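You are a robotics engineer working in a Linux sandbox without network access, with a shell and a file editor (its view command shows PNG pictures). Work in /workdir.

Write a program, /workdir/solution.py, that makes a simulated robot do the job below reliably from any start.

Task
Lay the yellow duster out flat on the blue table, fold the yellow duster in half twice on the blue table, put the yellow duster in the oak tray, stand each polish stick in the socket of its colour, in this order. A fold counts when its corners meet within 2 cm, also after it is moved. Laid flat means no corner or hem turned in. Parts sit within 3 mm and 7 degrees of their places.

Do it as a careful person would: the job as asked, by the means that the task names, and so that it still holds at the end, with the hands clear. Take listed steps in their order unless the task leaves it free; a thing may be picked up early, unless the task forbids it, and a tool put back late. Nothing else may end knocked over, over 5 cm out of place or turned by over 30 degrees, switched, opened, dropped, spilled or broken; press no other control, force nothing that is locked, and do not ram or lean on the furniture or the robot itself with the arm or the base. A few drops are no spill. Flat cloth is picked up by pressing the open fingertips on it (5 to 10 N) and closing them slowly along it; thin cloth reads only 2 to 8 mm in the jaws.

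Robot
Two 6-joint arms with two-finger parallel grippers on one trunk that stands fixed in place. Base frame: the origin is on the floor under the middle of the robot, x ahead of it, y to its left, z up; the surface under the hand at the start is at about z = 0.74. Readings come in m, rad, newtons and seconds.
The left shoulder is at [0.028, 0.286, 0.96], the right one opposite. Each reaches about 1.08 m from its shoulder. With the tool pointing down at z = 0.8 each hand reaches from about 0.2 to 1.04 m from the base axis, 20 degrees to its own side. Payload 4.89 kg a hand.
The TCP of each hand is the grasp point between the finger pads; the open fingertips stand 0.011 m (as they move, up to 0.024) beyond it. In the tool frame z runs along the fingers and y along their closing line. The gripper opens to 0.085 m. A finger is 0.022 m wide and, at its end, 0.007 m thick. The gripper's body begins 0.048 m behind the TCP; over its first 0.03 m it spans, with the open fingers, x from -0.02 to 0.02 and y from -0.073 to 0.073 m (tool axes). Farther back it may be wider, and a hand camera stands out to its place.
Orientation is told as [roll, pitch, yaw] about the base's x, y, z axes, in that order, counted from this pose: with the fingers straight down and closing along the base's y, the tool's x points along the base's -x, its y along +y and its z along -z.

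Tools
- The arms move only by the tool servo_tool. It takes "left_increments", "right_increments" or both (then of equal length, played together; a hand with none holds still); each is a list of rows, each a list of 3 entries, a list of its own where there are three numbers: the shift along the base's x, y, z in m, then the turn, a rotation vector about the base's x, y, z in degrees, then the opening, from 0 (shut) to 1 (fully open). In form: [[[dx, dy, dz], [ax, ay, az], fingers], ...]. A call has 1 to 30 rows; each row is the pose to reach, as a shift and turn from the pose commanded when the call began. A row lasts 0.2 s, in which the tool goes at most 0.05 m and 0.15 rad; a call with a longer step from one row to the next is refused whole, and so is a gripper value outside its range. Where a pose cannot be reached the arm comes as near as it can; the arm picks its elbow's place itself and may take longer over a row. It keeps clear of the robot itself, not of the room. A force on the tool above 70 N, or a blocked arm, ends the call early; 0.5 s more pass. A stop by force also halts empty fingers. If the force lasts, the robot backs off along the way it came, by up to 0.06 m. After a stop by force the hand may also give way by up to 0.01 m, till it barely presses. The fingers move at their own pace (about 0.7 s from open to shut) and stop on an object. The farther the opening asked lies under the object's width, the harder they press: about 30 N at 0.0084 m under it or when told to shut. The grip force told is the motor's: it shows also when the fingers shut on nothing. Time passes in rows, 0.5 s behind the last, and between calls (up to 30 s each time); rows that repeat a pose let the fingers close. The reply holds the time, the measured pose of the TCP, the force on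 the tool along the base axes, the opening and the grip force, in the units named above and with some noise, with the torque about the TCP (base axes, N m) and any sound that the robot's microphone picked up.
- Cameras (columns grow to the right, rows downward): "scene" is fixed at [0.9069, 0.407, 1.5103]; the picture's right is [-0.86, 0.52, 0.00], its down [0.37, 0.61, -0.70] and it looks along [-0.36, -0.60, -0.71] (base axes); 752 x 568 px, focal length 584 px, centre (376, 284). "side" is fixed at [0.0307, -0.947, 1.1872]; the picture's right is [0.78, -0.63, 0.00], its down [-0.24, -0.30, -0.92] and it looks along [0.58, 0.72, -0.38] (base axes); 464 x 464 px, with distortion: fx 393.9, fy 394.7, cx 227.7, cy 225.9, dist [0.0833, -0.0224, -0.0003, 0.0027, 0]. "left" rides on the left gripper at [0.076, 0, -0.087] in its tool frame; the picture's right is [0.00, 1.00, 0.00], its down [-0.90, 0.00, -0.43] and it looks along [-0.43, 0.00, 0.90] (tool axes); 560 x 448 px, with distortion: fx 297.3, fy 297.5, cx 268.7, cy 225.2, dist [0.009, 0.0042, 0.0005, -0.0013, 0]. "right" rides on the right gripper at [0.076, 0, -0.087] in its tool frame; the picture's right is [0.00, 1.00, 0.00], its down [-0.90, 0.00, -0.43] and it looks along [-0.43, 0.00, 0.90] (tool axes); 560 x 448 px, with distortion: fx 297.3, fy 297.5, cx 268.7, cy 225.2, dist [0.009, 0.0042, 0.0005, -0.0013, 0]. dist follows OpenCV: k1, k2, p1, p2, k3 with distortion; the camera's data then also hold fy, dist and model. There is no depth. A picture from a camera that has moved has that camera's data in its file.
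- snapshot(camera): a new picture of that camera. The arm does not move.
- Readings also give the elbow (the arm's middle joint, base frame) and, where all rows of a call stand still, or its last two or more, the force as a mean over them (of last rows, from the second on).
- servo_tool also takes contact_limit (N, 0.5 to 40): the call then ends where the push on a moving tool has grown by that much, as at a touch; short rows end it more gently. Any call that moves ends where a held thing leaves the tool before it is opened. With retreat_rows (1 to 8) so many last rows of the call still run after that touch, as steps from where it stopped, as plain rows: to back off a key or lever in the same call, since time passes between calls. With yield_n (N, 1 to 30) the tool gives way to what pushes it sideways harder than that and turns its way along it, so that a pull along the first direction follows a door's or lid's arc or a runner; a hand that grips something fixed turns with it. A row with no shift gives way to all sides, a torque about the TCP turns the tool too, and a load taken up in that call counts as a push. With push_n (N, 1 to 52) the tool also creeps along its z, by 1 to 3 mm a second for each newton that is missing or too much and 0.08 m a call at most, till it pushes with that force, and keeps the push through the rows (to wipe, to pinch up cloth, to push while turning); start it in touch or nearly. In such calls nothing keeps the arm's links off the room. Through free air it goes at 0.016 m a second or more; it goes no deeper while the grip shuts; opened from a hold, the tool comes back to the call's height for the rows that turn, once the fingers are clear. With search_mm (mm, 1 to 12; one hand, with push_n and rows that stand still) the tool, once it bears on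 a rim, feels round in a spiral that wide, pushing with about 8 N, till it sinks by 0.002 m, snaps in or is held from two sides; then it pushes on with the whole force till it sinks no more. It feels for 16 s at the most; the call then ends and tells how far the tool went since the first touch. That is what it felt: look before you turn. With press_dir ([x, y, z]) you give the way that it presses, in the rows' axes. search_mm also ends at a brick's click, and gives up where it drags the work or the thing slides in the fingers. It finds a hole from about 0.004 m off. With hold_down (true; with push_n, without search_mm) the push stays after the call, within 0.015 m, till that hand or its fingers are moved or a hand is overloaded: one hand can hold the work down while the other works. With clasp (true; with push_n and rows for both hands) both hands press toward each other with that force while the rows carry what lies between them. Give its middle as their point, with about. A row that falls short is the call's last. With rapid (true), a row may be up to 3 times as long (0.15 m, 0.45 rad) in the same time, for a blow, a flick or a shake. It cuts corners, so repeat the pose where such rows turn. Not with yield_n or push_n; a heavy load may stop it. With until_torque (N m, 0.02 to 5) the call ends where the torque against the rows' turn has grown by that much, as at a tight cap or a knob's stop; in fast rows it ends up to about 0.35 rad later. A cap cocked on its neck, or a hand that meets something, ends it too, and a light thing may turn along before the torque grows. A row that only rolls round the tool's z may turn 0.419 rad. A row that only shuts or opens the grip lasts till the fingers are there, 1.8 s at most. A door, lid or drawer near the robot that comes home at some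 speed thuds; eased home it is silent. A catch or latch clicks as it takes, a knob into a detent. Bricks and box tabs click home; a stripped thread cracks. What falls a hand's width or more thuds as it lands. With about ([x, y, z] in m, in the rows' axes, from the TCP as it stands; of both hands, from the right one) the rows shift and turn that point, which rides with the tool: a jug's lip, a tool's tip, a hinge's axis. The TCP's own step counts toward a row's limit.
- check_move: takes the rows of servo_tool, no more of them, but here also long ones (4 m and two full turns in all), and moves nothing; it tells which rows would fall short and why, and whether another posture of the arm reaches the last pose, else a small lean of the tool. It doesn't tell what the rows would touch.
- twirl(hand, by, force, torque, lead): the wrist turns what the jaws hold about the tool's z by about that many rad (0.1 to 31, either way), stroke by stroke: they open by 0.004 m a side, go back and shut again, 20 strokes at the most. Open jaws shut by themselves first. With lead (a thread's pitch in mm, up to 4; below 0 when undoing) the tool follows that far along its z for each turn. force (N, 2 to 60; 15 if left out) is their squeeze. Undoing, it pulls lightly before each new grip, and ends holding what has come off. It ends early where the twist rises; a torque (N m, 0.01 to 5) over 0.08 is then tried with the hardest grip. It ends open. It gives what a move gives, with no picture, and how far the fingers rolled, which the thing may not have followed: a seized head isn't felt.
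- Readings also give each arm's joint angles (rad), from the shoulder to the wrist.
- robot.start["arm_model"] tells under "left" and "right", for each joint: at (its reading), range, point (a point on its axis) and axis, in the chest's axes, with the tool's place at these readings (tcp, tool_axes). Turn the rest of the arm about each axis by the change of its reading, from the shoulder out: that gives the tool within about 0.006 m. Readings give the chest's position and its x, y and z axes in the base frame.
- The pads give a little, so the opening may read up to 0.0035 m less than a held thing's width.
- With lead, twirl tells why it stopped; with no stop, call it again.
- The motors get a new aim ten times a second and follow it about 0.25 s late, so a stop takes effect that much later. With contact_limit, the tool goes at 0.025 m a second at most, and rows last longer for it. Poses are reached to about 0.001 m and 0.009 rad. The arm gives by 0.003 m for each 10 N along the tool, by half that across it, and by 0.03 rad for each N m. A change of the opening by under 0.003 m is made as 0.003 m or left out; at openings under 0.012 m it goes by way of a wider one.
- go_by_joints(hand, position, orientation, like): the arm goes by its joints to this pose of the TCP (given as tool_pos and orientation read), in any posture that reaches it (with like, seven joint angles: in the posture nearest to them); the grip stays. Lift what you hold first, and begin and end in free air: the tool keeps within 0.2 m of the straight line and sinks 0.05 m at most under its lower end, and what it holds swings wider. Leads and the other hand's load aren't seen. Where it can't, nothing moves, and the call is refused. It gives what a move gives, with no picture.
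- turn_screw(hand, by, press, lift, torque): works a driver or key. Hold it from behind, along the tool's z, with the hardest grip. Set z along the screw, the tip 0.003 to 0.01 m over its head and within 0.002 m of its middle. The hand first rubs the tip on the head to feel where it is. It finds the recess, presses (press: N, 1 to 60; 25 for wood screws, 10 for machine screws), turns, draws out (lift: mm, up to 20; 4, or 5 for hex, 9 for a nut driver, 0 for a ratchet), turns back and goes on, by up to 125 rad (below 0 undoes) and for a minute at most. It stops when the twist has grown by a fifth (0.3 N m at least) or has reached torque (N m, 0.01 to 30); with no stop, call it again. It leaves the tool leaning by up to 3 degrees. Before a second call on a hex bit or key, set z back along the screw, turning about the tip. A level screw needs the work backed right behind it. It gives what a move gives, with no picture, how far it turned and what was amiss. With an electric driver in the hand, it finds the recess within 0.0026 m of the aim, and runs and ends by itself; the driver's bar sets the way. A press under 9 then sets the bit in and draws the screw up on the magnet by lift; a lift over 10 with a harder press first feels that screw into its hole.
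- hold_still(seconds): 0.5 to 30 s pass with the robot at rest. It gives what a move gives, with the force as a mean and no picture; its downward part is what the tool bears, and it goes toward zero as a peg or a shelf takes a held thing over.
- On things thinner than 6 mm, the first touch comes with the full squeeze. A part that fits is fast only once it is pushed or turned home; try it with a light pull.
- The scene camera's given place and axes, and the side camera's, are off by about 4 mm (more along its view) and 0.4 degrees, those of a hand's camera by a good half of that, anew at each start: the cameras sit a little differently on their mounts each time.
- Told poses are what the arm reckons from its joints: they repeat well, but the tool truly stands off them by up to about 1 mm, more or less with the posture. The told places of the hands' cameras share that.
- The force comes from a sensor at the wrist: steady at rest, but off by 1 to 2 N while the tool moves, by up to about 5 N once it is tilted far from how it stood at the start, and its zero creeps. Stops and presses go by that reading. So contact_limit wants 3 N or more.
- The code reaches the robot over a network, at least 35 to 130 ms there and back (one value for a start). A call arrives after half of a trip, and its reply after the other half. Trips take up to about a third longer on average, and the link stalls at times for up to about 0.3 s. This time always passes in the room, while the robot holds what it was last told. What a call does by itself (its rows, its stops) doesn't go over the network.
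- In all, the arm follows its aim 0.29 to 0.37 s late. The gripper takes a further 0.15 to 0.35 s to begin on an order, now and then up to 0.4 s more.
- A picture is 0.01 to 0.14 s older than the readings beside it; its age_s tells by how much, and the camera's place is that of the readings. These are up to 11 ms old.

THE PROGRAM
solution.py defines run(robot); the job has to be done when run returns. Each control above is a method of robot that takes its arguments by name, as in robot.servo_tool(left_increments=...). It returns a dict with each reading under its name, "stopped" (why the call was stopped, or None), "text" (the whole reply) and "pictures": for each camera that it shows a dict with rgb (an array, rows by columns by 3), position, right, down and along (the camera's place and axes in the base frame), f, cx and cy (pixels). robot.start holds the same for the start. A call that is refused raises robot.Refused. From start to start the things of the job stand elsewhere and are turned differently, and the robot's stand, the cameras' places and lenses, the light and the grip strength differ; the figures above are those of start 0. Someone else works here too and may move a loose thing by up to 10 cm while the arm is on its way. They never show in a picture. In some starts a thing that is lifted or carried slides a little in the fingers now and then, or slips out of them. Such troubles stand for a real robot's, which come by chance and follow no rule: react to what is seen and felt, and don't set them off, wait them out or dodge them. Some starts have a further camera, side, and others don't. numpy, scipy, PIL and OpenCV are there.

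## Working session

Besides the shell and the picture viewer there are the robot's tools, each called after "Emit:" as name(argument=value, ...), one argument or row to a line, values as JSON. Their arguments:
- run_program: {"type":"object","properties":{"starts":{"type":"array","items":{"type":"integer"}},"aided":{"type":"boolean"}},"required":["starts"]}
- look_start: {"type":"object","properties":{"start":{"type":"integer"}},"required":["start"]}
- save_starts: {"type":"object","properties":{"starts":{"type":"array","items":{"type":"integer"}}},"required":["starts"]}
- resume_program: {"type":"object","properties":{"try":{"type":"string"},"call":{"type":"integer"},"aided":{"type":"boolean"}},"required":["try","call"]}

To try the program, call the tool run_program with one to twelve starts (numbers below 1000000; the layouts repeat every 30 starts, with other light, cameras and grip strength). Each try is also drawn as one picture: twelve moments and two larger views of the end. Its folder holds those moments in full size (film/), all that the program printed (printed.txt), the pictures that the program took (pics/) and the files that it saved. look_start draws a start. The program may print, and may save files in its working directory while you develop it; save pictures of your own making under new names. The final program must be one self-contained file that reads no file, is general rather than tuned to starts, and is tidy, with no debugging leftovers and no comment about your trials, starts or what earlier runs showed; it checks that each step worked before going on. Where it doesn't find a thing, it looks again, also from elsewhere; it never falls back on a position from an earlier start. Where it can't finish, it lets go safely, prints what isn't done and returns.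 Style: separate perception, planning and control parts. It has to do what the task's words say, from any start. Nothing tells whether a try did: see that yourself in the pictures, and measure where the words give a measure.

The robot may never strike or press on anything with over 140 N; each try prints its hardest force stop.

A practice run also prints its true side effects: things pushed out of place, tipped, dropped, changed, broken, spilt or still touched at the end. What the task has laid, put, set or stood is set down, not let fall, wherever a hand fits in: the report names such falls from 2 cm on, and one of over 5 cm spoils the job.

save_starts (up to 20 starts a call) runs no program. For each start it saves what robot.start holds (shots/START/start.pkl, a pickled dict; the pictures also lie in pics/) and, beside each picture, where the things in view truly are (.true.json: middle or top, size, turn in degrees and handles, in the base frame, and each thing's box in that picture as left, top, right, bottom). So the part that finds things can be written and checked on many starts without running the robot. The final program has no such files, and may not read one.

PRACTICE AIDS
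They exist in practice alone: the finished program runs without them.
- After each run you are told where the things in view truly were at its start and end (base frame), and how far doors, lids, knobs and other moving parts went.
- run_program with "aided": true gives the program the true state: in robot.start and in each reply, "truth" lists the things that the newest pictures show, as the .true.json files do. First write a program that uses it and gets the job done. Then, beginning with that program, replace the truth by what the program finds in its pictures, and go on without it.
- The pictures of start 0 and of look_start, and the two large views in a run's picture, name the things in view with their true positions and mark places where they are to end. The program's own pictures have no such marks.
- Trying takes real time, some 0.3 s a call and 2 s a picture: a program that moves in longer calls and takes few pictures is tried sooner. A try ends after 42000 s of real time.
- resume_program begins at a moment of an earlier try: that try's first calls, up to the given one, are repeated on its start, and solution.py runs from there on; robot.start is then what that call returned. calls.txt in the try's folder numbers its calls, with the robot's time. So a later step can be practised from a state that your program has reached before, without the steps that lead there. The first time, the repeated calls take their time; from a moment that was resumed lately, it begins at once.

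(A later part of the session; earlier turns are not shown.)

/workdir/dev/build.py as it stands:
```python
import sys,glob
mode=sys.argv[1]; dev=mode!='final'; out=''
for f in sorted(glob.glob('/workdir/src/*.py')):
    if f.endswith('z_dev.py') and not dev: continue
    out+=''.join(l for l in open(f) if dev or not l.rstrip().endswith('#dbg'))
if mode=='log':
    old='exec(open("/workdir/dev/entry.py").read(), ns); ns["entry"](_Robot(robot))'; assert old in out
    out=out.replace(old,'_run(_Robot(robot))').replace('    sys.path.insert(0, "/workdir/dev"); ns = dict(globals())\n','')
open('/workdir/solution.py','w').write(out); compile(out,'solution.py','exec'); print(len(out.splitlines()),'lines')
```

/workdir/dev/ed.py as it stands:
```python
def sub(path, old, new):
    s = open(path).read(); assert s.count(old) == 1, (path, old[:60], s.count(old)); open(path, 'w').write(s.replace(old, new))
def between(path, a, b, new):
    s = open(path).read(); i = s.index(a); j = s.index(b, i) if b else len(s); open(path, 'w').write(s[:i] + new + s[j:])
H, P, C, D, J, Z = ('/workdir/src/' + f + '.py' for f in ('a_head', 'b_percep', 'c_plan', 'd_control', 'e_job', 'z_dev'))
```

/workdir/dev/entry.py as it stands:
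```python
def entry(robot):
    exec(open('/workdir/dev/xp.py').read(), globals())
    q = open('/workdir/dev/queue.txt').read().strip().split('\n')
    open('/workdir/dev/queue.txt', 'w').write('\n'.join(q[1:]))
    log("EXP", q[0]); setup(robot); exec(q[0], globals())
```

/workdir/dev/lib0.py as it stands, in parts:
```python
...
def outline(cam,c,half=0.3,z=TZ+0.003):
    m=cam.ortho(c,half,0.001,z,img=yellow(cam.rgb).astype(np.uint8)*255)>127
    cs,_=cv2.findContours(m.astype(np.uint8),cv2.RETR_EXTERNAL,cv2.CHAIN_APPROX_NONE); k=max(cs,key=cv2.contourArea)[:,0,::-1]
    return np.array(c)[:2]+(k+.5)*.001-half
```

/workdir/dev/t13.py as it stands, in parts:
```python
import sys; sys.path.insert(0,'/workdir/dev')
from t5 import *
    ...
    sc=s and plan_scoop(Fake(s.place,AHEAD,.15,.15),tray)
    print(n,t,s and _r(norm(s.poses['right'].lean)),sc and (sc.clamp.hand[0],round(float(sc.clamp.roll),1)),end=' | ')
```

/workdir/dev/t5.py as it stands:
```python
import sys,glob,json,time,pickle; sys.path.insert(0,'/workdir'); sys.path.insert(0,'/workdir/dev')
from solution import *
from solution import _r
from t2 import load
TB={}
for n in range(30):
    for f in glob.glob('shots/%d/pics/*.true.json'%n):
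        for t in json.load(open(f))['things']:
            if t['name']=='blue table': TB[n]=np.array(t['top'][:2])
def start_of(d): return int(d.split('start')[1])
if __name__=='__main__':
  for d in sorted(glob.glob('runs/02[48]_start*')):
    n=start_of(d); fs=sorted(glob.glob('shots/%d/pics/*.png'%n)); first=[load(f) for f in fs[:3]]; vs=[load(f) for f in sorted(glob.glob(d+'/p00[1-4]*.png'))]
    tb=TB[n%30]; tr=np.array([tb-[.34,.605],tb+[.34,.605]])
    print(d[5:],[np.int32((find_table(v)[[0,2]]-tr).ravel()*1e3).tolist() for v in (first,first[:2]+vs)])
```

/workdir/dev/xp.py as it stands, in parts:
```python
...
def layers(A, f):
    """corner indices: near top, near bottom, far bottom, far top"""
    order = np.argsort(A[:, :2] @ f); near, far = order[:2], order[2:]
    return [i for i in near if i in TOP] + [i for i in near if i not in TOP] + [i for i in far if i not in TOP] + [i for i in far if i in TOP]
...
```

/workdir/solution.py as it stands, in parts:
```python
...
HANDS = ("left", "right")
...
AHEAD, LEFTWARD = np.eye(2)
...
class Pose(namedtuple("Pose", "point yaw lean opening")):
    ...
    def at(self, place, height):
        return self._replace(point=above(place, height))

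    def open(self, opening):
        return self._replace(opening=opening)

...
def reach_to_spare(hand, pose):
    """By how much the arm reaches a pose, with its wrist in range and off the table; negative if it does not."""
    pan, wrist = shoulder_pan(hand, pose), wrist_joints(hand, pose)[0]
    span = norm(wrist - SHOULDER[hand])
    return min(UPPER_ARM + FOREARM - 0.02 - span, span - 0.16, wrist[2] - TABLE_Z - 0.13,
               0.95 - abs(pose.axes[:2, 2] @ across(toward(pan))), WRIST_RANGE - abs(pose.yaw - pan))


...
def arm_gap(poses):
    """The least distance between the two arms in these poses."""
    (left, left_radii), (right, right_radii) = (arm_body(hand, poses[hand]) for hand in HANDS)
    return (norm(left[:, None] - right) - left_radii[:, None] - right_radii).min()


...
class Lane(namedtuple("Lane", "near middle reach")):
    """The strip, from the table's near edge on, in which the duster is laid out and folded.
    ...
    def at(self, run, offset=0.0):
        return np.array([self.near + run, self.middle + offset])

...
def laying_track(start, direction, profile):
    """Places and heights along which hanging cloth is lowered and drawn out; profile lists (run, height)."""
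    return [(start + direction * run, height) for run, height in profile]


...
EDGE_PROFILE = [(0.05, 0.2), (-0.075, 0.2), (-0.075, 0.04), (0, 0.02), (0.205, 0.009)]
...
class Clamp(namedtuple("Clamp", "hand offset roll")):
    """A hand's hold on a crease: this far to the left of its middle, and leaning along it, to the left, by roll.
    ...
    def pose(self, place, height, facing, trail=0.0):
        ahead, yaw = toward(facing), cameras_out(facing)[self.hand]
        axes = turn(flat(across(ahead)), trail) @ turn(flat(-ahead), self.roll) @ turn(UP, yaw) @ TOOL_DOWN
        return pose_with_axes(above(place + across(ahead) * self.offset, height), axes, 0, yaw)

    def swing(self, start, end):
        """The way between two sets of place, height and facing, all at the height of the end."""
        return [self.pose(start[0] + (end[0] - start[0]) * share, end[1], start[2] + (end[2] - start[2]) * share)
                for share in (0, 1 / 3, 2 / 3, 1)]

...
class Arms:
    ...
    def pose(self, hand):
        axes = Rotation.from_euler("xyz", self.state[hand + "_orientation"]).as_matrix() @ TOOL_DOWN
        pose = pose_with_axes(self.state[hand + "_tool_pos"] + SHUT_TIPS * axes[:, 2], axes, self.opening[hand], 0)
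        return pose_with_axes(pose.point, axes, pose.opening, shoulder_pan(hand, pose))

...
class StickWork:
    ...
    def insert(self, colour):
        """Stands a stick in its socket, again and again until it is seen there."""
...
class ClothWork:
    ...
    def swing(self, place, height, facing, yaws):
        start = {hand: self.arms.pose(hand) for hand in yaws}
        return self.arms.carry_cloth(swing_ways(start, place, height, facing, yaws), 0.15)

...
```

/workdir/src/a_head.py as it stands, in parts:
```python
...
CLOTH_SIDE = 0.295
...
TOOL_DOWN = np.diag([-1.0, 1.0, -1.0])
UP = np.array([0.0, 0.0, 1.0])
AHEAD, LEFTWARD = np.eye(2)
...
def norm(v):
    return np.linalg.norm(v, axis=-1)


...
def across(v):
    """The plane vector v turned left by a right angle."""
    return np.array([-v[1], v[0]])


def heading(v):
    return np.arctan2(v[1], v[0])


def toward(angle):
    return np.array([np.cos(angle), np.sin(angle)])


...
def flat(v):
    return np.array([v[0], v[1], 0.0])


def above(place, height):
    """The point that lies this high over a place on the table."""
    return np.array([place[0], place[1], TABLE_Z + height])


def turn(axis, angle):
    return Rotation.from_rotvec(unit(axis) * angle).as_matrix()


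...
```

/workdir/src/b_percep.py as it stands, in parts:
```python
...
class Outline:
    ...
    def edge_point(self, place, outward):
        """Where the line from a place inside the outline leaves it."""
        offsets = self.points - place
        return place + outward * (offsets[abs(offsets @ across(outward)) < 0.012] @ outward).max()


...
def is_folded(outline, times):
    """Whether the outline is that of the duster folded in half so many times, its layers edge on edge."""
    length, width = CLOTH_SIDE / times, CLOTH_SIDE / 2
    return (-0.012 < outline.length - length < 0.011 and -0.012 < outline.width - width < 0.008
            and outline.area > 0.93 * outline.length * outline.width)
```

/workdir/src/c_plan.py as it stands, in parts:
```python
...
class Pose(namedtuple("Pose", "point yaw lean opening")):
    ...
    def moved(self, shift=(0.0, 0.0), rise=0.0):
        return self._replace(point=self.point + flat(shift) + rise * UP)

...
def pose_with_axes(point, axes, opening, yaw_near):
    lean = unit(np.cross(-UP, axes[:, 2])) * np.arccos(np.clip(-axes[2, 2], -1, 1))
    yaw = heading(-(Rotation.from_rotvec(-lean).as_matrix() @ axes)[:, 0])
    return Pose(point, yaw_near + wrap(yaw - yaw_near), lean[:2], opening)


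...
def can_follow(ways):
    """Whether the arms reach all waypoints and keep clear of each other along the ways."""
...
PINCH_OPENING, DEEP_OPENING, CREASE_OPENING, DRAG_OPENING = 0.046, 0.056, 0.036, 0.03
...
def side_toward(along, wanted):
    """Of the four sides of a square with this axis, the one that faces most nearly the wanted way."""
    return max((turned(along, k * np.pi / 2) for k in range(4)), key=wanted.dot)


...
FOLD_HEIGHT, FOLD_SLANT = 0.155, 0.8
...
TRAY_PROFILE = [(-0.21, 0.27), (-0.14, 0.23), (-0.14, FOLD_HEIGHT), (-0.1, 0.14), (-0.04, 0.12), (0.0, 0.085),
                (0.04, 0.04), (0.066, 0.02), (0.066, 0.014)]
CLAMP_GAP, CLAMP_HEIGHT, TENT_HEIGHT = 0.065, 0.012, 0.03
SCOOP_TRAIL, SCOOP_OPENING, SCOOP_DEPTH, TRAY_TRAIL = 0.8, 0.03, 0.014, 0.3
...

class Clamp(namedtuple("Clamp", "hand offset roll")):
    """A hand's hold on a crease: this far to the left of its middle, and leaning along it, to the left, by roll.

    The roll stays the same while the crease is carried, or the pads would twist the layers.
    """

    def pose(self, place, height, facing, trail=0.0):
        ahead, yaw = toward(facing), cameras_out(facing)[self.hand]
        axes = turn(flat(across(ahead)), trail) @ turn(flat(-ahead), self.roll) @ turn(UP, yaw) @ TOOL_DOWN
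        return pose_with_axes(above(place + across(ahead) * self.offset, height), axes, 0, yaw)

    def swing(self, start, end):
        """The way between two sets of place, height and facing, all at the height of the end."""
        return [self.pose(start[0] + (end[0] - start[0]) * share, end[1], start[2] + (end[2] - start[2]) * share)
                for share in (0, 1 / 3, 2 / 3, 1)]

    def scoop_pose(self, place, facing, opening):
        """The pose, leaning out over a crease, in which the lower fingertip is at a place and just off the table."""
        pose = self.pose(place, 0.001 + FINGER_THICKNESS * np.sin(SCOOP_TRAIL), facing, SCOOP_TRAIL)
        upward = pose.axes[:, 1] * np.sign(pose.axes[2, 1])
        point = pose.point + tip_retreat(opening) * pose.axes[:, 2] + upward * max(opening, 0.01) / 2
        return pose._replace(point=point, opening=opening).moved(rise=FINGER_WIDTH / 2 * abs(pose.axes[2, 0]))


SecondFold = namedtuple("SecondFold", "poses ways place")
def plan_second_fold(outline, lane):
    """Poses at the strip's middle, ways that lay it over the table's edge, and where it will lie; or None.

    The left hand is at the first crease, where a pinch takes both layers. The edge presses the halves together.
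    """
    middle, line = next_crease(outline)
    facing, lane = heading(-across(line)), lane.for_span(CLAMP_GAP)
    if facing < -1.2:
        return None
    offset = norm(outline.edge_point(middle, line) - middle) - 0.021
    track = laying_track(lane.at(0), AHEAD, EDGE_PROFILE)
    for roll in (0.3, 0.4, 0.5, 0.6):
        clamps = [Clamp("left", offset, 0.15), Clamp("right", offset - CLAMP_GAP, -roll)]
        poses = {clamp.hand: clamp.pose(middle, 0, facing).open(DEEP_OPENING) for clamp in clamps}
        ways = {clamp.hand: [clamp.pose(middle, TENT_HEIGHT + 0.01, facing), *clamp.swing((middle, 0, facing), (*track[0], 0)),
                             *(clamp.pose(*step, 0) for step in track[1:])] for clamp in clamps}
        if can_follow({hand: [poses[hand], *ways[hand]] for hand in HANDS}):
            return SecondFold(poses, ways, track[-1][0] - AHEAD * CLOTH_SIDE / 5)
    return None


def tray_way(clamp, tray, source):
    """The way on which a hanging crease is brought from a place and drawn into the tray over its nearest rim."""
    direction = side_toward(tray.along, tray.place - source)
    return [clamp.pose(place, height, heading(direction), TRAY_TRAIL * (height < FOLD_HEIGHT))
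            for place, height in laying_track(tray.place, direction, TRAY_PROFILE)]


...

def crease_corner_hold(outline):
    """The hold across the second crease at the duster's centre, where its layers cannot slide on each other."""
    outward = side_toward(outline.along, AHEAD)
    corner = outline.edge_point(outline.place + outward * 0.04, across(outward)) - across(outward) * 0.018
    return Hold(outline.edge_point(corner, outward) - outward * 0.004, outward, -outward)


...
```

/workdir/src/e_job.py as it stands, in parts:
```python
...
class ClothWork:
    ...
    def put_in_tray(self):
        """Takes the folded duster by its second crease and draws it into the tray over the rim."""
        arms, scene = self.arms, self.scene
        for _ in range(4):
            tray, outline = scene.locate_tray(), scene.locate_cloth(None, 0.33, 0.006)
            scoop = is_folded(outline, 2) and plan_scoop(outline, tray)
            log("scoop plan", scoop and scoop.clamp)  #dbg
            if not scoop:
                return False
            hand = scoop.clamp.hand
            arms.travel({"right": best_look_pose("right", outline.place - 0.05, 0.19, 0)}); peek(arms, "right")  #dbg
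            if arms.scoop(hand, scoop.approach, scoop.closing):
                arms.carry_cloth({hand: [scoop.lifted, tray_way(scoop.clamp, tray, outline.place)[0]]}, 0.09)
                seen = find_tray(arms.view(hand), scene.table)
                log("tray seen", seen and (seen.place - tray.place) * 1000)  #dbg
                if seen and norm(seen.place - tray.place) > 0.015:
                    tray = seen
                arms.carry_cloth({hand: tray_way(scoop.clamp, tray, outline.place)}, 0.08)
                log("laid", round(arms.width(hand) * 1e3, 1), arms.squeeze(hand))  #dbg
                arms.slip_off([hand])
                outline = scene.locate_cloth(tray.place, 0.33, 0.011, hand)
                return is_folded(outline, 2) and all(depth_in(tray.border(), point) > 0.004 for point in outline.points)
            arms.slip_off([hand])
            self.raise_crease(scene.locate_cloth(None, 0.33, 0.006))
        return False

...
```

```bash
cd /workdir && cat > dev/t21.py <<'EOF'
import sys; sys.path.insert(0,'/workdir')
from solution import *
from solution import _r
for near,mid in ((.358,.24),(.358,.11),(.308,.03),(.408,.02),(.358,-.07),(.508,.06)):
  lane=Lane(near,mid,.45)
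  for facing,ra,rb in ((-.77,.15,.3),(-.77,.25,.3),(-.77,.35,.25),(-.5,.25,.3)):
    middle=lane.home; track=laying_track(lane.at(0),AHEAD,EDGE_PROFILE); clamps=[Clamp('left',.054,ra),Clamp('right',-.011,-rb)]
    ways={c.hand:[c.pose(middle,0,facing).open(.056),*c.swing((middle,0,facing),(*track[0],0)),*(c.pose(*s,0) for s in track[1:])] for c in clamps}
    print(near,mid,facing,ra,rb,[int(arm_gap({h:ways[h][k] for h in HANDS})*1e3) for k in range(9)],[int(1e3*min(reach_to_spare(h,p) for p in ways[h])) for h in HANDS])
EOF
python3 dev/t21.py
```

```text
0.358 0.24 -0.77 0.15 0.3 [28, 28, 28, 28, 28, 28, 28, 28, 28] [-29, 94]
0.358 0.24 -0.77 0.25 0.3 [39, 39, 39, 39, 39, 39, 39, 39, 39] [-36, 94]
0.358 0.24 -0.77 0.35 0.25 [45, 45, 45, 45, 45, 45, 45, 45, 45] [-40, 103]
0.358 0.24 -0.5 0.25 0.3 [39, 39, 39, 39, 39, 39, 39, 39, 39] [-36, 96]
0.358 0.11 -0.77 0.15 0.3 [28, 28, 28, 28, 28, 28, 28, 28, 28] [36, 95]
0.358 0.11 -0.77 0.25 0.3 [39, 39, 39, 39, 39, 39, 39, 39, 39] [16, 95]
0.358 0.11 -0.77 0.35 0.25 [45, 45, 45, 45, 45, 45, 45, 45, 45] [-3, 103]
0.358 0.11 -0.5 0.25 0.3 [39, 39, 39, 39, 39, 39, 39, 39, 39] [16, 98]
0.308 0.03 -0.77 0.15 0.3 [28, 28, 28, 28, 28, 28, 28, 28, 28] [68, 95]
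0.308 0.03 -0.77 0.25 0.3 [39, 39, 39, 39, 39, 39, 39, 39, 39] [42, 95]
0.308 0.03 -0.77 0.35 0.25 [45, 45, 45, 45, 45, 45, 45, 45, 45] [17, 103]
0.308 0.03 -0.5 0.25 0.3 [39, 39, 39, 39, 39, 39, 39, 39, 39] [42, 99]
0.408 0.02 -0.77 0.15 0.3 [28, 28, 28, 28, 28, 28, 28, 28, 28] [137, 96]
0.408 0.02 -0.77 0.25 0.3 [39, 39, 39, 39, 39, 39, 39, 39, 39] [116, 96]
0.408 0.02 -0.77 0.35 0.25 [45, 45, 45, 45, 45, 45, 45, 45, 45] [95, 104]
0.408 0.02 -0.5 0.25 0.3 [39, 39, 39, 39, 39, 39, 39, 39, 39] [116, 100]
0.358 -0.07 -0.77 0.15 0.3 [28, 28, 28, 28, 28, 28, 28, 28, 28] [135, 64]
0.358 -0.07 -0.77 0.25 0.3 [39, 39, 39, 39, 39, 39, 39, 39, 39] [126, 64]
0.358 -0.07 -0.77 0.35 0.25 [45, 45, 45, 45, 45, 45, 45, 45, 45] [115, 76]
0.358 -0.07 -0.5 0.25 0.3 [39, 39, 39, 39, 39, 39, 39, 39, 39] [126, 64]
0.508 0.06 -0.77 0.15 0.3 [28, 28, 28, 28, 28, 28, 28, 28, 28] [69, 96]
0.508 0.06 -0.77 0.25 0.3 [39, 39, 39, 39, 39, 39, 39, 39, 39] [58, 96]
0.508 0.06 -0.77 0.35 0.25 [45, 45, 45, 45, 45, 45, 45, 45, 45] [47, 104]
0.508 0.06 -0.5 0.25 0.3 [39, 39, 39, 39, 39, 39, 39, 39, 39] [90, 100]
```

```bash
cd /workdir && cat > /tmp/e.py <<'EOF'
import sys; sys.path.insert(0,'/workdir/dev')
from ed import *
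between(C,'class Clamp(','    def swing(self','''class Clamp(namedtuple("Clamp", "offset roll yaw")):
    """A hold on a crease: this far to the left of its middle, leaning along it to the left by roll, and turned by yaw.

    The roll stays the same while the crease is carried, or the pads would twist the layers.
    """

    def pose(self, place, height, facing, trail=0.0):
        ahead = toward(facing)
        axes = turn(flat(across(ahead)), trail) @ turn(flat(-ahead), self.roll) @ turn(UP, facing + self.yaw) @ TOOL_DOWN
        return pose_with_axes(above(place + across(ahead) * self.offset, height), axes, 0, facing + self.yaw)

''')
between(C,'''    facing, lane = heading(-across(line))''','def crease_corner_hold','''    facing, offset = heading(-across(line)), norm(outline.edge_point(middle, line) - middle) - 0.021
    for roll, shift in product((0.3, 0.4, 0.5, 0.6), (-0.1, -0.05, 0.0)) if abs(facing) < 1.2 else ():
        clamps = {"left": Clamp(offset, 0.15, -np.pi / 2), "right": Clamp(offset - CLAMP_GAP, -roll, np.pi / 2)}
        track = laying_track(lane.at(0, shift), AHEAD, EDGE_PROFILE)
        poses = {hand: clamp.pose(middle, 0, facing).open(DEEP_OPENING) for hand, clamp in clamps.items()}
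        ways = {hand: [clamp.pose(middle, TENT_HEIGHT + 0.01, facing), *clamp.swing((middle, 0, facing), (*track[0], 0)),
                       *(clamp.pose(*step, 0) for step in track[1:])] for hand, clamp in clamps.items()}
        if can_follow({hand: [poses[hand], *ways[hand]] for hand in HANDS}):
            return SecondFold(poses, ways, track[-1][0] - AHEAD * CLOTH_SIDE / 5)
    return None


class Scoop(namedtuple("Scoop", "hand clamp approach closing lifted inward")):
    """How a hand gets one finger under the raised second crease, shuts the other square onto it and lifts it.

    A fingertip that moved along the top layer would drag it off the others.
    """

    def way_into(self, tray):
        """The way on which the hanging duster is drawn into the tray over a rim."""
        direction = side_toward(tray.along, self.inward)
        return [self.clamp.pose(place, height, heading(direction), TRAY_TRAIL * (height < FOLD_HEIGHT))
                for place, height in laying_track(tray.place, direction, TRAY_PROFILE)]


def plan_scoop(outline, tray):
    """The scoop with the least roll that an arm can do, its camera clear of the table; or None."""
    outward = side_toward(outline.along, AHEAD)
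    place, facing = outline.edge_point(outline.place, outward) - outward * SCOOP_DEPTH, heading(outward)
    rolls, sideways = sorted(np.arange(-0.7, 0.71, 0.1), key=abs), LEFTWARD * (tray.place - place)
    for roll, hand, inward, side in product(rolls, HANDS[::-1], (sideways, AHEAD), (1, -1)):
        clamp = Clamp(0, roll, side * np.pi / 2)
        closing = [clamp.scoop_pose(place, facing, opening) for opening in (SCOOP_OPENING, 0.025, 0.02, 0.015, 0)]
        scoop = Scoop(hand, clamp, closing[0].moved(outward * 0.028), closing,
                      clamp.pose(place - outward * 0.06, 0.2, facing), inward)
        if roll * side > -0.25 and can_follow({hand: [scoop.approach, scoop.lifted, *scoop.way_into(tray)]}):
            return scoop
    return None


''')
sub(J,'hand = scoop.clamp.hand','hand = scoop.hand')
sub(J,'[scoop.lifted, tray_way(scoop.clamp, tray, outline.place)[0]]','[scoop.lifted, scoop.way_into(tray)[0]]')
sub(J,'{hand: tray_way(scoop.clamp, tray, outline.place)}','{hand: scoop.way_into(tray)}')
sub(J,'scoop and scoop.clamp)','scoop and (scoop.hand, scoop.clamp, scoop.inward))')
sub(P,'outline.area > 0.93 *','outline.area > (0.94, 0.905)[times - 1] *')
EOF
python3 /tmp/e.py && python3 dev/build.py log && sed -i "s/sc and (sc.clamp.hand\[0\],round(float(sc.clamp.roll),1))/_r(s.place[1]-lane.middle),sc and '%s%.1f%+d%s'%(sc.hand[0],sc.clamp.roll,sc.clamp.yaw,'xy'[int(sc.inward[0]==0)])/" dev/t13.py && time python3 dev/t13.py; cat dev/seq.py
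```

```text
1999 lines
0  0.3 -0.05 r-0.0+1y | 1  0.3 -0.1 r-0.0+1y | 2 turn 0.971 gap 0.043 0.5 -0.1 l-0.0+1y | 3  0.3 -0.1 r-0.0+1y | 4  0.3 -0.1 r-0.0+1y | 5  0.3 -0.1 r-0.0+1y | 6  0.3 -0.1 r-0.0+1y | 7  0.3 -0.05 r-0.0+1y | 8  0.3 -0.1 r-0.0+1y | 9  0.3 -0.1 l-0.0+1y | 10  0.3 -0.1 r-0.5-1x | 11  0.3 -0.1 r-0.0+1y | 12  0.3 -0.1 r-0.0+1y | 13  0.3 -0.1 r-0.0+1y | 14  0.3 -0.1 r-0.0+1y | 15  0.3 -0.1 r-0.0+1y | 16  0.3 -0.1 r-0.3-1x | 17  0.3 -0.1 r-0.0+1y | 18  0.3 -0.1 r-0.0+1y | 19  0.3 -0.1 r-0.0+1y | 20  0.3 -0.1 r-0.0+1y | 21  0.3 -0.1 r-0.0+1y | 22  0.3 -0.1 r-0.0+1y | 23  0.3 -0.1 r-0.0+1y | 24  0.3 -0.1 r-0.0+1y | 25  0.3 -0.1 r-0.0+1y | 26  0.3 -0.1 r-0.0+1y | 27  0.3 -0.1 r-0.0+1y | 28  0.3 -0.1 r-0.4-1x | 29  0.3 -0.1 r-0.0+1y | import sys,re,glob
for d in sorted(glob.glob('runs/%s_start*'%sys.argv[1]),key=lambda d:int(d.split('start')[1])):
    out=[]; flat=False
    for l in open(d+'/log.txt'):
        if m:=re.search(r'true open ([\d.]+).*gaps \[(.*?)\]',l):
            g=sorted(map(int,m[2].split(','))); o=float(m[1])
            out.append('%d'%(o*100) if not flat or o>.8 else 'g%d'%(g[1] if o>.42 else g[5]))
        elif 'LIFT' in l: out.append('B' if 'left' in l and 'right' in l else 'one')
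        elif m:=re.search(r'\] span ([\d.]+)',l): out[-1]+='%d'%(float(m[1])*100)
        elif flat and (m:=re.search(r'\] pinch (.*)',l)): out.append('w'+'/'.join('%.1f'%x[1] for x in eval(m[1])))
        elif flat and (m:=re.search(r'\] again (\w)\w+ ([\d.]+)',l)): out.append(m[1]+m[2])
        elif '] slide' in l: out.append('s')
        elif '] iron' in l: out.append('i')
        elif '] turn' in l: out.append('t')
        elif 'STOP' in l: out.append('!'+('slip' if 'left the tool' in l else 'srch' if 'sank' in l or 'search' in l else 'STOP'))
        elif 'SHORT' in l: out.append('!short')
        elif m:=re.search(r'\[ *(\d+).*\] (FLAT|AGAIN ?\w*|TRAY \w+|TROUBLE.*|DONE.*)',l): out.append(m[2]+'@'+m[1]); flat=m[2]=='FLAT'
        elif re.search(r'Error|Trouble:',l): out.append(l.strip()[:70])
    o=[x for i,x in enumerate(out) if i==0 or x!=out[i-1]]
    print(d.split('start')[1]+':',' '.join(o))
real	0m2.616s
user	0m2.754s
sys	0m0.024s
```

```bash
cd /workdir && python3 - <<'EOF'
import sys; sys.path.insert(0,'/workdir/dev')
from ed import *
sub('dev/seq.py',"        elif '] slide' in l","        elif m:=re.search(r'\\] (clamp|scoop|laid) ([\\d.]+) ([\\d.]+)',l): out.append('%s%s(%d)'%(m[1][0].upper(),m[2],float(m[3])))\n        elif '] slide' in l")
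EOF
```

```text
(no output)
```

Emit:
run_program(
  starts=[122,129,130,136,146,149,121,123,125,134,141,144],
  aided=true,
)

```text
start 122: the program ran to its end; ended at 1158 s after 436 calls; force stops 0; side effects: none; picture: runs/059_start122/film.png
truly, at the start (base frame, m): yellow duster middle [0.718, 0.658, 0.768], its own corners [[0.714, 0.7, 0.741], [0.79, 0.6, 0.741], [0.66, 0.626, 0.78], [0.701, 0.708, 0.741]], 22% lying open; blue table top [0.848, 0.345, 0.74], turned -90.0 degrees; duster tray top [0.645, 0.072, 0.745], turned -81.0 degrees; red polish stick middle [0.971, 0.662, 0.77], turned -11.0 degrees; white polish stick middle [0.807, 0.353, 0.77], turned 119.0 degrees; green polish stick middle [0.879, 0.485, 0.77], turned -137.0 degrees; blue polish stick middle [0.76, 0.722, 0.77], turned 41.0 degrees; oak tray middle [0.645, 0.072, 0.754], turned -81.0 degrees; polish stick stand middle [0.838, 0.055, 0.754], turned -90.0 degrees
truly, at the end (base frame, m): yellow duster middle [0.755, 0.429, 0.743], its own corners [[0.789, 0.574, 0.741], [0.775, 0.284, 0.741], [0.626, 0.286, 0.741], [0.645, 0.578, 0.752]], 73% lying open; blue table top [0.848, 0.345, 0.74], turned -90.0 degrees; duster tray top [0.645, 0.072, 0.745], turned -81.0 degrees; red polish stick middle [0.879, 0.755, 0.77], turned -11.0 degrees; white polish stick middle [0.583, 0.755, 0.77], turned 122.0 degrees; green polish stick middle [0.641, -0.106, 0.77], turned -26.0 degrees; blue polish stick middle [0.801, 0.835, 0.77], turned 41.0 degrees
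Stopped because the duster could not be laid flat: the duster is not folded and in the tray and the sticks are not all in their sockets.

start 129: the program ran to its end; ended at 676 s after 290 calls; force stops 0; side effects: none; picture: runs/059_start129/film.png
truly, at the start (base frame, m): yellow duster middle [0.514, 0.476, 0.758], its own corners [[0.536, 0.554, 0.754], [0.572, 0.415, 0.741], [0.406, 0.351, 0.741], [0.458, 0.565, 0.741]], 41% lying open; blue table top [0.698, 0.195, 0.74], turned -90.0 degrees; duster tray top [0.509, -0.141, 0.745], turned -100.0 degrees; red polish stick middle [0.852, 0.6, 0.77], turned 2.0 degrees; white polish stick middle [0.744, 0.233, 0.77], turned -39.0 degrees; green polish stick middle [0.81, 0.359, 0.77], turned -38.0 degrees; blue polish stick middle [0.791, 0.465, 0.77], turned -89.0 degrees; polish stick stand middle [0.688, -0.095, 0.754], turned -90.0 degrees; oak tray middle [0.509, -0.141, 0.754], turned -100.0 degrees
truly, at the end (base frame, m): yellow duster middle [0.504, -0.145, 0.749], its own corners [[0.452, -0.063, 0.748], [0.453, -0.065, 0.746], [0.449, -0.065, 0.751], [0.453, -0.06, 0.749]], 26% lying open; blue table top [0.698, 0.195, 0.74], turned -90.0 degrees; duster tray top [0.509, -0.141, 0.745], turned -100.0 degrees; red polish stick middle [0.687, -0.025, 0.778], turned 3.0 degrees; white polish stick middle [0.687, -0.072, 0.778], turned -39.0 degrees; green polish stick middle [0.687, -0.12, 0.778], turned -36.0 degrees; blue polish stick middle [0.686, -0.169, 0.778], turned -89.0 degrees; lantern plinth middle [0.618, -0.59, 0.808], turned -90.0 degrees
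Done: the duster is folded and in the tray, and the sticks stand in their sockets.

start 130: the program ran to its end; ended at 963 s after 399 calls; force stops 0; side effects: none; picture: runs/059_start130/film.png
truly, at the start (base frame, m): yellow duster middle [0.633, 0.203, 0.764], its own corners [[0.65, 0.272, 0.741], [0.691, 0.135, 0.741], [0.575, 0.206, 0.778], [0.588, 0.288, 0.744]], 26% lying open; blue table top [0.848, -0.055, 0.74], turned -90.0 degrees; duster tray top [0.652, -0.297, 0.745], turned -81.0 degrees; red polish stick middle [0.805, 0.35, 0.77], turned -160.0 degrees; white polish stick middle [1.008, 0.146, 0.77], turned 67.0 degrees; green polish stick middle [0.831, 0.082, 0.77], turned 168.0 degrees; blue polish stick middle [0.842, 0.143, 0.77], turned -59.0 degrees; oak tray middle [0.652, -0.297, 0.754], turned -81.0 degrees; polish stick stand middle [0.838, -0.345, 0.754], turned -90.0 degrees
truly, at the end (base frame, m): yellow duster middle [0.652, -0.294, 0.749], its own corners [[0.583, -0.362, 0.748], [0.584, -0.36, 0.746], [0.588, -0.368, 0.757], [0.58, -0.359, 0.748]], 26% lying open; blue table top [0.848, -0.055, 0.74], turned -90.0 degrees; duster tray top [0.652, -0.297, 0.745], turned -81.0 degrees; red polish stick middle [0.8, 0.425, 0.77], turned -160.0 degrees; white polish stick middle [0.72, 0.125, 0.77], turned 68.0 degrees; green polish stick middle [0.838, -0.37, 0.778], turned 172.0 degrees; blue polish stick middle [0.838, -0.418, 0.778], turned -56.0 degrees
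Stopped because the white stick was not found: the sticks are not all in their sockets.

start 136: the program ran to its end; ended at 785 s after 334 calls; force stops 0; side effects: none; picture: runs/059_start136/film.png
truly, at the start (base frame, m): yellow duster middle [0.676, -0.016, 0.755], its own corners [[0.703, 0.059, 0.741], [0.761, -0.072, 0.741], [0.624, -0.02, 0.774], [0.628, 0.049, 0.741]], 37% lying open; blue table top [0.848, -0.255, 0.74], turned -90.0 degrees; duster tray top [0.659, -0.493, 0.745], turned -90.0 degrees; red polish stick middle [0.848, 0.073, 0.77], turned 2.0 degrees; white polish stick middle [0.809, -0.075, 0.77], turned 45.0 degrees; green polish stick middle [0.943, 0.15, 0.77], turned 56.0 degrees; blue polish stick middle [0.92, -0.044, 0.77], turned 124.0 degrees; oak tray middle [0.659, -0.493, 0.754], turned -90.0 degrees; polish stick stand middle [0.838, -0.545, 0.754], turned -90.0 degrees
truly, at the end (base frame, m): yellow duster middle [0.66, -0.505, 0.749], its own corners [[0.596, -0.581, 0.747], [0.601, -0.58, 0.75], [0.608, -0.581, 0.746], [0.596, -0.577, 0.746]], 26% lying open; blue table top [0.848, -0.255, 0.74], turned -90.0 degrees; duster tray top [0.659, -0.493, 0.745], turned -90.0 degrees; red polish stick middle [0.836, -0.473, 0.778], turned 3.0 degrees; white polish stick middle [0.836, -0.521, 0.778], turned 60.0 degrees; green polish stick middle [0.837, -0.569, 0.778], turned 56.0 degrees; blue polish stick middle [0.838, -0.617, 0.778], turned 125.0 degrees; oak tray middle [0.659, -0.493, 0.754], turned -90.0 degrees
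Done: the duster is folded and in the tray, and the sticks stand in their sockets.

start 146: the program ran to its end; ended at 1201 s after 440 calls; force stops 0; side effects: none; picture: runs/059_start146/film.png
truly, at the start (base frame, m): yellow duster middle [0.529, 0.141, 0.762], its own corners [[0.578, 0.195, 0.741], [0.581, 0.066, 0.741], [0.497, 0.146, 0.799], [0.495, 0.211, 0.741]], 28% lying open; blue table top [0.748, -0.155, 0.74], turned -90.0 degrees; duster tray top [0.562, -0.339, 0.745], turned -97.0 degrees; red polish stick middle [0.69, -0.042, 0.77], turned -3.0 degrees; white polish stick middle [0.805, 0.134, 0.77], turned 132.0 degrees; green polish stick middle [0.972, -0.087, 0.77], turned 178.0 degrees; blue polish stick middle [0.76, 0.005, 0.77], turned 15.0 degrees; oak tray middle [0.562, -0.339, 0.754], turned -97.0 degrees; polish stick stand middle [0.738, -0.445, 0.754], turned -90.0 degrees
truly, at the end (base frame, m): yellow duster middle [0.575, -0.071, 0.746], its own corners [[0.506, -0.148, 0.746], [0.497, -0.126, 0.745], [0.501, -0.127, 0.743], [0.505, -0.115, 0.741]], 27% lying open; blue table top [0.748, -0.155, 0.74], turned -90.0 degrees; duster tray top [0.562, -0.339, 0.745], turned -97.0 degrees; red polish stick middle [0.939, -0.304, 0.77], turned -3.0 degrees; white polish stick middle [0.522, 0.335, 0.77], turned 131.0 degrees; green polish stick middle [0.602, -0.524, 0.77], turned 178.0 degrees; blue polish stick middle [0.863, -0.304, 0.77], turned 12.0 degrees; oak tray middle [0.562, -0.339, 0.754], turned -97.0 degrees
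Stopped because a fold did not come out true: the duster is not folded and in the tray and the sticks are not all in their sockets.

start 149: the program ran to its end; ended at 800 s after 328 calls; force stops 0; side effects: none; picture: runs/059_start149/film.png
truly, at the start (base frame, m): yellow duster middle [0.541, 0.213, 0.761], its own corners [[0.607, 0.247, 0.741], [0.56, 0.114, 0.741], [0.497, 0.223, 0.783], [0.532, 0.286, 0.741]], 31% lying open; blue table top [0.698, -0.005, 0.74], turned -90.0 degrees; duster tray top [0.506, -0.329, 0.745], turned -104.0 degrees; red polish stick middle [0.901, 0.128, 0.77], turned 175.0 degrees; white polish stick middle [0.737, 0.235, 0.77], turned 159.0 degrees; green polish stick middle [0.557, 0.377, 0.77], turned -45.0 degrees; blue polish stick middle [0.759, 0.4, 0.77], turned 103.0 degrees; oak tray middle [0.506, -0.329, 0.754], turned -104.0 degrees; polish stick stand middle [0.688, -0.295, 0.754], turned -90.0 degrees
truly, at the end (base frame, m): yellow duster middle [0.5, -0.332, 0.75], its own corners [[0.459, -0.243, 0.747], [0.465, -0.242, 0.746], [0.437, -0.258, 0.746], [0.448, -0.252, 0.758]], 27% lying open; blue table top [0.698, -0.005, 0.74], turned -90.0 degrees; duster tray top [0.506, -0.329, 0.745], turned -104.0 degrees; red polish stick middle [0.679, -0.221, 0.778], turned 30.0 degrees; white polish stick middle [0.68, -0.269, 0.778], turned 166.0 degrees; green polish stick middle [0.682, -0.317, 0.778], turned -53.0 degrees; blue polish stick middle [0.683, -0.365, 0.778], turned 102.0 degrees; oak tray middle [0.506, -0.329, 0.754], turned -104.0 degrees
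Done: the duster is folded and in the tray, and the sticks stand in their sockets.

start 121: the program ran to its end; ended at 1105 s after 456 calls; force stops 0; side effects: none; picture: runs/059_start121/film.png
truly, at the start (base frame, m): yellow duster middle [0.486, 0.228, 0.758], its own corners [[0.535, 0.279, 0.741], [0.532, 0.141, 0.741], [0.447, 0.233, 0.782], [0.448, 0.306, 0.741]], 35% lying open; blue table top [0.648, -0.055, 0.74], turned -90.0 degrees; duster tray top [0.465, -0.325, 0.745], turned -95.0 degrees; red polish stick middle [0.619, 0.07, 0.77], turned -119.0 degrees; white polish stick middle [0.634, 0.365, 0.77], turned -109.0 degrees; green polish stick middle [0.709, 0.196, 0.77], turned -141.0 degrees; blue polish stick middle [0.727, 0.38, 0.77], turned 157.0 degrees; oak tray middle [0.465, -0.325, 0.754], turned -95.0 degrees; polish stick stand middle [0.638, -0.345, 0.754], turned -90.0 degrees
truly, at the end (base frame, m): yellow duster middle [0.46, -0.329, 0.749], its own corners [[0.397, -0.257, 0.746], [0.399, -0.256, 0.751], [0.4, -0.251, 0.75], [0.404, -0.252, 0.748]], 26% lying open; blue table top [0.648, -0.055, 0.74], turned -90.0 degrees; duster tray top [0.465, -0.325, 0.745], turned -95.0 degrees; red polish stick middle [0.638, -0.273, 0.778], turned -120.0 degrees; white polish stick middle [0.638, -0.322, 0.778], turned -108.0 degrees; green polish stick middle [0.638, -0.37, 0.778], turned -143.0 degrees; blue polish stick middle [0.638, -0.418, 0.778], turned 158.0 degrees; oak tray middle [0.465, -0.325, 0.754], turned -95.0 degrees; polish stick stand middle [0.638, -0.346, 0.754], turned -90.0 degrees
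Done: the duster is folded and in the tray, and the sticks stand in their sockets.

start 123: the program ran to its end; ended at 698 s after 308 calls; force stops 0; side effects: none; picture: runs/059_start123/film.png
truly, at the start (base frame, m): yellow duster middle [0.432, 0.181, 0.759], its own corners [[0.487, 0.233, 0.741], [0.461, 0.085, 0.741], [0.419, 0.15, 0.766], [0.421, 0.258, 0.751]], 30% lying open; blue table top [0.648, -0.055, 0.74], turned -90.0 degrees; duster tray top [0.452, -0.393, 0.745], turned -81.0 degrees; red polish stick middle [0.74, 0.219, 0.77], turned -138.0 degrees; white polish stick middle [0.717, 0.046, 0.77], turned 5.0 degrees; green polish stick middle [0.536, 0.004, 0.77], turned 135.0 degrees; blue polish stick middle [0.681, 0.404, 0.77], turned 15.0 degrees; polish stick stand middle [0.638, -0.345, 0.754], turned -90.0 degrees; oak tray middle [0.452, -0.393, 0.754], turned -81.0 degrees
truly, at the end (base frame, m): yellow duster middle [0.45, -0.395, 0.749], its own corners [[0.372, -0.338, 0.751], [0.375, -0.332, 0.749], [0.377, -0.332, 0.747], [0.375, -0.336, 0.746]], 27% lying open; blue table top [0.648, -0.055, 0.74], turned -90.0 degrees; duster tray top [0.452, -0.393, 0.745], turned -81.0 degrees; red polish stick middle [0.638, -0.275, 0.778], turned -143.0 degrees; white polish stick middle [0.637, -0.322, 0.778], turned 7.0 degrees; green polish stick middle [0.635, -0.37, 0.778], turned 141.0 degrees; blue polish stick middle [0.634, -0.419, 0.778], turned 18.0 degrees; oak tray middle [0.452, -0.393, 0.754], turned -81.0 degrees; polish stick stand middle [0.636, -0.346, 0.754], turned -92.0 degrees
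Done: the duster is folded and in the tray, and the sticks stand in their sockets.

start 125: the program ran to its end; ended at 669 s after 291 calls; force stops 0; side effects: none; picture: runs/059_start125/film.png
truly, at the start (base frame, m): yellow duster middle [0.537, 0.13, 0.758], its own corners [[0.579, 0.188, 0.741], [0.606, 0.058, 0.741], [0.482, 0.131, 0.776], [0.515, 0.191, 0.741]], 34% lying open; blue table top [0.748, -0.155, 0.74], turned -90.0 degrees; duster tray top [0.555, -0.433, 0.745], turned -83.0 degrees; red polish stick middle [0.665, -0.054, 0.77], turned -151.0 degrees; white polish stick middle [0.772, 0.211, 0.77], turned 158.0 degrees; green polish stick middle [0.854, 0.129, 0.77], turned -165.0 degrees; blue polish stick middle [0.743, 0.005, 0.77], turned -5.0 degrees; polish stick stand middle [0.738, -0.445, 0.754], turned -90.0 degrees; oak tray middle [0.555, -0.433, 0.754], turned -83.0 degrees
truly, at the end (base frame, m): yellow duster middle [0.553, -0.436, 0.749], its own corners [[0.484, -0.369, 0.75], [0.483, -0.372, 0.751], [0.474, -0.383, 0.746], [0.486, -0.368, 0.746]], 27% lying open; blue table top [0.748, -0.155, 0.74], turned -90.0 degrees; duster tray top [0.555, -0.433, 0.745], turned -83.0 degrees; red polish stick middle [0.738, -0.372, 0.778], turned -150.0 degrees; white polish stick middle [0.738, -0.421, 0.778], turned 157.0 degrees; green polish stick middle [0.739, -0.469, 0.778], turned -165.0 degrees; blue polish stick middle [0.739, -0.516, 0.778], turned -5.0 degrees; oak tray middle [0.555, -0.433, 0.754], turned -83.0 degrees
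Done: the duster is folded and in the tray, and the sticks stand in their sockets.

start 134: the program ran to its end; ended at 1438 s after 528 calls; force stops 0; side effects: none; picture: runs/059_start134/film.png
truly, at the start (base frame, m): yellow duster middle [0.584, -0.005, 0.76], its own corners [[0.58, 0.073, 0.741], [0.693, -0.043, 0.741], [0.545, -0.015, 0.772], [0.527, 0.061, 0.741]], 35% lying open; blue table top [0.798, -0.205, 0.74], turned -90.0 degrees; duster tray top [0.604, -0.529, 0.745], turned -85.0 degrees; red polish stick middle [0.811, 0.217, 0.77], turned 144.0 degrees; white polish stick middle [0.797, -0.04, 0.77], turned -9.0 degrees; green polish stick middle [0.811, 0.009, 0.77], turned -97.0 degrees; blue polish stick middle [0.885, -0.091, 0.77], turned -40.0 degrees; oak tray middle [0.604, -0.529, 0.754], turned -85.0 degrees; polish stick stand middle [0.788, -0.495, 0.754], turned -90.0 degrees
truly, at the end (base frame, m): yellow duster middle [0.597, -0.53, 0.751], its own corners [[0.523, -0.464, 0.748], [0.528, -0.464, 0.746], [0.512, -0.486, 0.746], [0.53, -0.477, 0.76]], 27% lying open; blue table top [0.798, -0.205, 0.74], turned -90.0 degrees; duster tray top [0.604, -0.529, 0.745], turned -85.0 degrees; red polish stick middle [0.566, 0.305, 0.77], turned 144.0 degrees; white polish stick middle [0.67, -0.335, 0.77], turned -10.0 degrees; green polish stick middle [0.911, -0.396, 0.77], turned -98.0 degrees; blue polish stick middle [0.591, -0.335, 0.77], turned -39.0 degrees; oak tray middle [0.604, -0.529, 0.754], turned -85.0 degrees
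Stopped because a fold did not come out true: the duster is not folded and in the tray and the sticks are not all in their sockets.

start 141: the program ran to its end; ended at 1149 s after 456 calls; force stops 0; side effects: none; picture: runs/059_start141/film.png
truly, at the start (base frame, m): yellow duster middle [0.456, 0.145, 0.758], its own corners [[0.505, 0.198, 0.741], [0.517, 0.066, 0.741], [0.404, 0.154, 0.772], [0.429, 0.22, 0.741]], 35% lying open; blue table top [0.698, -0.105, 0.74], turned -90.0 degrees; duster tray top [0.524, -0.312, 0.745], turned -98.0 degrees; red polish stick middle [0.776, -0.013, 0.77], turned -79.0 degrees; white polish stick middle [0.578, -0.034, 0.77], turned -114.0 degrees; green polish stick middle [0.832, 0.256, 0.77], turned 6.0 degrees; blue polish stick middle [0.702, 0.341, 0.77], turned -57.0 degrees; oak tray middle [0.524, -0.312, 0.754], turned -98.0 degrees; polish stick stand middle [0.688, -0.395, 0.754], turned -90.0 degrees
truly, at the end (base frame, m): yellow duster middle [0.523, -0.316, 0.749], its own corners [[0.465, -0.241, 0.746], [0.47, -0.239, 0.752], [0.471, -0.233, 0.751], [0.47, -0.237, 0.749]], 26% lying open; blue table top [0.698, -0.105, 0.74], turned -90.0 degrees; duster tray top [0.524, -0.312, 0.745], turned -98.0 degrees; red polish stick middle [0.688, -0.325, 0.778], turned -78.0 degrees; white polish stick middle [0.689, -0.373, 0.778], turned -114.0 degrees; green polish stick middle [0.689, -0.421, 0.778], turned 8.0 degrees; blue polish stick middle [0.688, -0.469, 0.778], turned -56.0 degrees; oak tray middle [0.524, -0.312, 0.754], turned -98.0 degrees
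Done: the duster is folded and in the tray, and the sticks stand in their sockets.

start 144: the program ran to its end; ended at 618 s after 279 calls; force stops 0; side effects: none; picture: runs/059_start144/film.png
truly, at the start (base frame, m): yellow duster middle [0.436, 0.198, 0.759], its own corners [[0.476, 0.247, 0.746], [0.463, 0.109, 0.741], [0.401, 0.219, 0.772], [0.432, 0.293, 0.741]], 31% lying open; blue table top [0.648, -0.105, 0.74], turned -90.0 degrees; duster tray top [0.446, -0.379, 0.745], turned -100.0 degrees; red polish stick middle [0.488, -0.026, 0.77], turned 156.0 degrees; white polish stick middle [0.744, 0.093, 0.77], turned -131.0 degrees; green polish stick middle [0.567, 0.374, 0.77], turned 115.0 degrees; blue polish stick middle [0.763, -0.038, 0.77], turned -125.0 degrees; polish stick stand middle [0.638, -0.395, 0.754], turned -90.0 degrees; oak tray middle [0.446, -0.379, 0.754], turned -100.0 degrees
truly, at the end (base frame, m): yellow duster middle [0.446, -0.382, 0.749], its own corners [[0.394, -0.299, 0.747], [0.394, -0.3, 0.748], [0.39, -0.303, 0.752], [0.4, -0.304, 0.746]], 26% lying open; blue table top [0.648, -0.105, 0.74], turned -90.0 degrees; duster tray top [0.446, -0.379, 0.745], turned -100.0 degrees; red polish stick middle [0.639, -0.323, 0.778], turned 156.0 degrees; white polish stick middle [0.638, -0.372, 0.778], turned -127.0 degrees; green polish stick middle [0.639, -0.419, 0.778], turned 116.0 degrees; blue polish stick middle [0.638, -0.467, 0.778], turned -124.0 degrees; oak tray middle [0.446, -0.379, 0.754], turned -100.0 degrees; polish stick stand middle [0.638, -0.395, 0.754], turned -90.0 degrees
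Done: the duster is folded and in the tray, and the sticks stand in their sockets.
```

```bash
cd /workdir && python3 dev/seq.py 059
```

```text
121: 35 B23 52 t 56 B27 90 s 100 i 100 FLAT@223 100 B w4.8/3.6 l2.5 r2.5 g15 w6.4 l5.3 l4.8 C3.9(21) g24 AGAIN@347 26 one 45 B23 90 s 100 i 100 FLAT@473 100 B w2.8/3.9 r2.5 g4 w6.4 l4.8 C3.9(20) g20 AGAIN@600 27 one 37 t 46 B22 91 s 98 i 98 FLAT@755 98 B w2.8/2.5 g9 w6.4 l4.5 C5.3(4) g10 S8.1(4) L4.8(21) g8 TRAY ok@916 !srch DONE@1101
122: 22 !slip !short !slip 23 one 30 t 30 B13 56 t 57 B27 88 s 83 s 89 t 88 t 88 B27 75 s 75 t 69 B20 87 s 75 t 79 t 81 B26 90 s 86 s 95 i 94 t 95 t 94 B27 91 s 84 s 93 i 90 t 88 t 90 B26 83 s 76 t 72 t 74 B27 73 t 71 t 71 B25 73 TROUBLE the duster could not be laid flat@1154
123: 30 32 B27 46 t 49 B18 89 s 97 i 96 t 98 B26 92 s 100 i 100 FLAT@360 100 B w5.1/2.5 l2.5 g9 w8.4 l6.1 C7.2(10) g11 S6.8(7) L5.5(4) g8 TRAY ok@522 !srch DONE@694
125: 34 B29 44 t 44 B20 68 t 71 B26 89 s 99 i 99 FLAT@340 99 B w2.4/2.4 g13 w4.8 l3.5 C4.4(8) g16 S6.8(7) L4.8(42) g19 TRAY ok@511 !srch DONE@665
129: 41 t 56 B27 76 t 78 t 82 B27 89 s 100 i 100 FLAT@292 100 B w2.4/2.4 g4 w6.7 l4.3 C4.9(5) g15 S6.7(6) L5.9(4) g6 TRAY ok@464 !srch DONE@671
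130: 26 B33 49 t 50 B19 45 t 48 B23 43 t 46 B26 48 t 49 B23 45 one 30 B15 87 s 98 i 98 FLAT@561 98 B w6.0/2.4 l2.4 g8 w7.6 l4.8 C5.6(3) g21 S4.0(19) L4.0(20) g15 TRAY ok@740 TROUBLE the white stick was not found@959
134: 35 B29 44 t 46 B20 44 t 45 B20 65 t 69 B27 90 s 99 i 100 FLAT@415 100 B w6.3/2.7 l2.3 g14 w7.1 l5.3 C6.1(6) g31 AGAIN@538 27 one 46 B 46 t 49 B27 57 t 56 B27 89 s 100 i 100 FLAT@792 100 B w3.2/6.7 l2.3 r2.7 r2.3 g26 w7.6 l4.0 C8.0(20) g44 AGAIN@923 27 one 31 t 33 B16 35 t 38 t 38 B21 79 t 83 B25 90 s 99 i 100 FLAT@1260 100 B w5.7/6.1 l2.3 r2.7 g15 w4.0 C5.3(2) g26 S3.2(21) L4.4(20) g27 AGAIN@1435 TROUBLE a fold did not come out true@1435
136: 37 !slip 37 t 42 B31 48 t 47 B14 45 t 47 B18 66 t 69 B27 93 s 100 i 100 FLAT@445 100 B w5.6/2.4 l2.4 g4 w7.2 l4.5 C4.8(21) g21 S3.2(21) L4.0(21) g12 TRAY ok@605 !srch DONE@781
141: 35 t 38 B30 46 t 48 B18 68 t 72 B18 74 t 77 B21 73 t 75 B21 72 t 79 B22 80 t 82 B23 74 t 75 B23 90 s 98 i 98 t 99 B26 91 s 100 i 100 FLAT@784 100 B !slip w2.8/2.8 l2.4 r2.4 g8 w7.7 l4.6 C5.3(5) g10 S6.3(4) L4.6(22) g11 TRAY ok@962 !srch DONE@1145
144: 31 B28 45 t !short 46 B18 60 t 62 B26 87 s 100 i 100 FLAT@307 100 B w2.3/2.3 g6 w6.4 l4.8 C5.3(3) g20 S6.9(3) L4.8(26) g11 TRAY ok@471 !srch DONE@614
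146: 28 B17 45 t 48 B25 94 s 99 i 100 FLAT@276 100 B w2.3/2.3 g8 w6.5 l5.3 C4.9(6) g22 AGAIN@393 27 one 43 t 43 B25 89 s 100 i 100 FLAT@550 100 B w2.3/2.3 g7 w6.8 l4.9 C4.9(5) g21 AGAIN@667 27 one 19 B11 31 t 32 t 32 B16 38 t 39 B12 50 B24 47 t !short 49 B24 97 s 100 i 100 FLAT@1067 100 B w2.3/5.7 r2.3 g9 w5.7 l4.2 C5.3(4) g33 AGAIN@1196 TROUBLE a fold did not come out true@1196
149: 31 B23 33 t 39 t 41 B22 85 s 88 B27 90 s 100 i 100 FLAT@334 100 B w2.4/2.4 g8 w6.3 l4.6 C3.8(6) g24 S3.8(25) L4.9(24) g32 TRAY ok@510 !srch !slip !short !srch DONE@796
```

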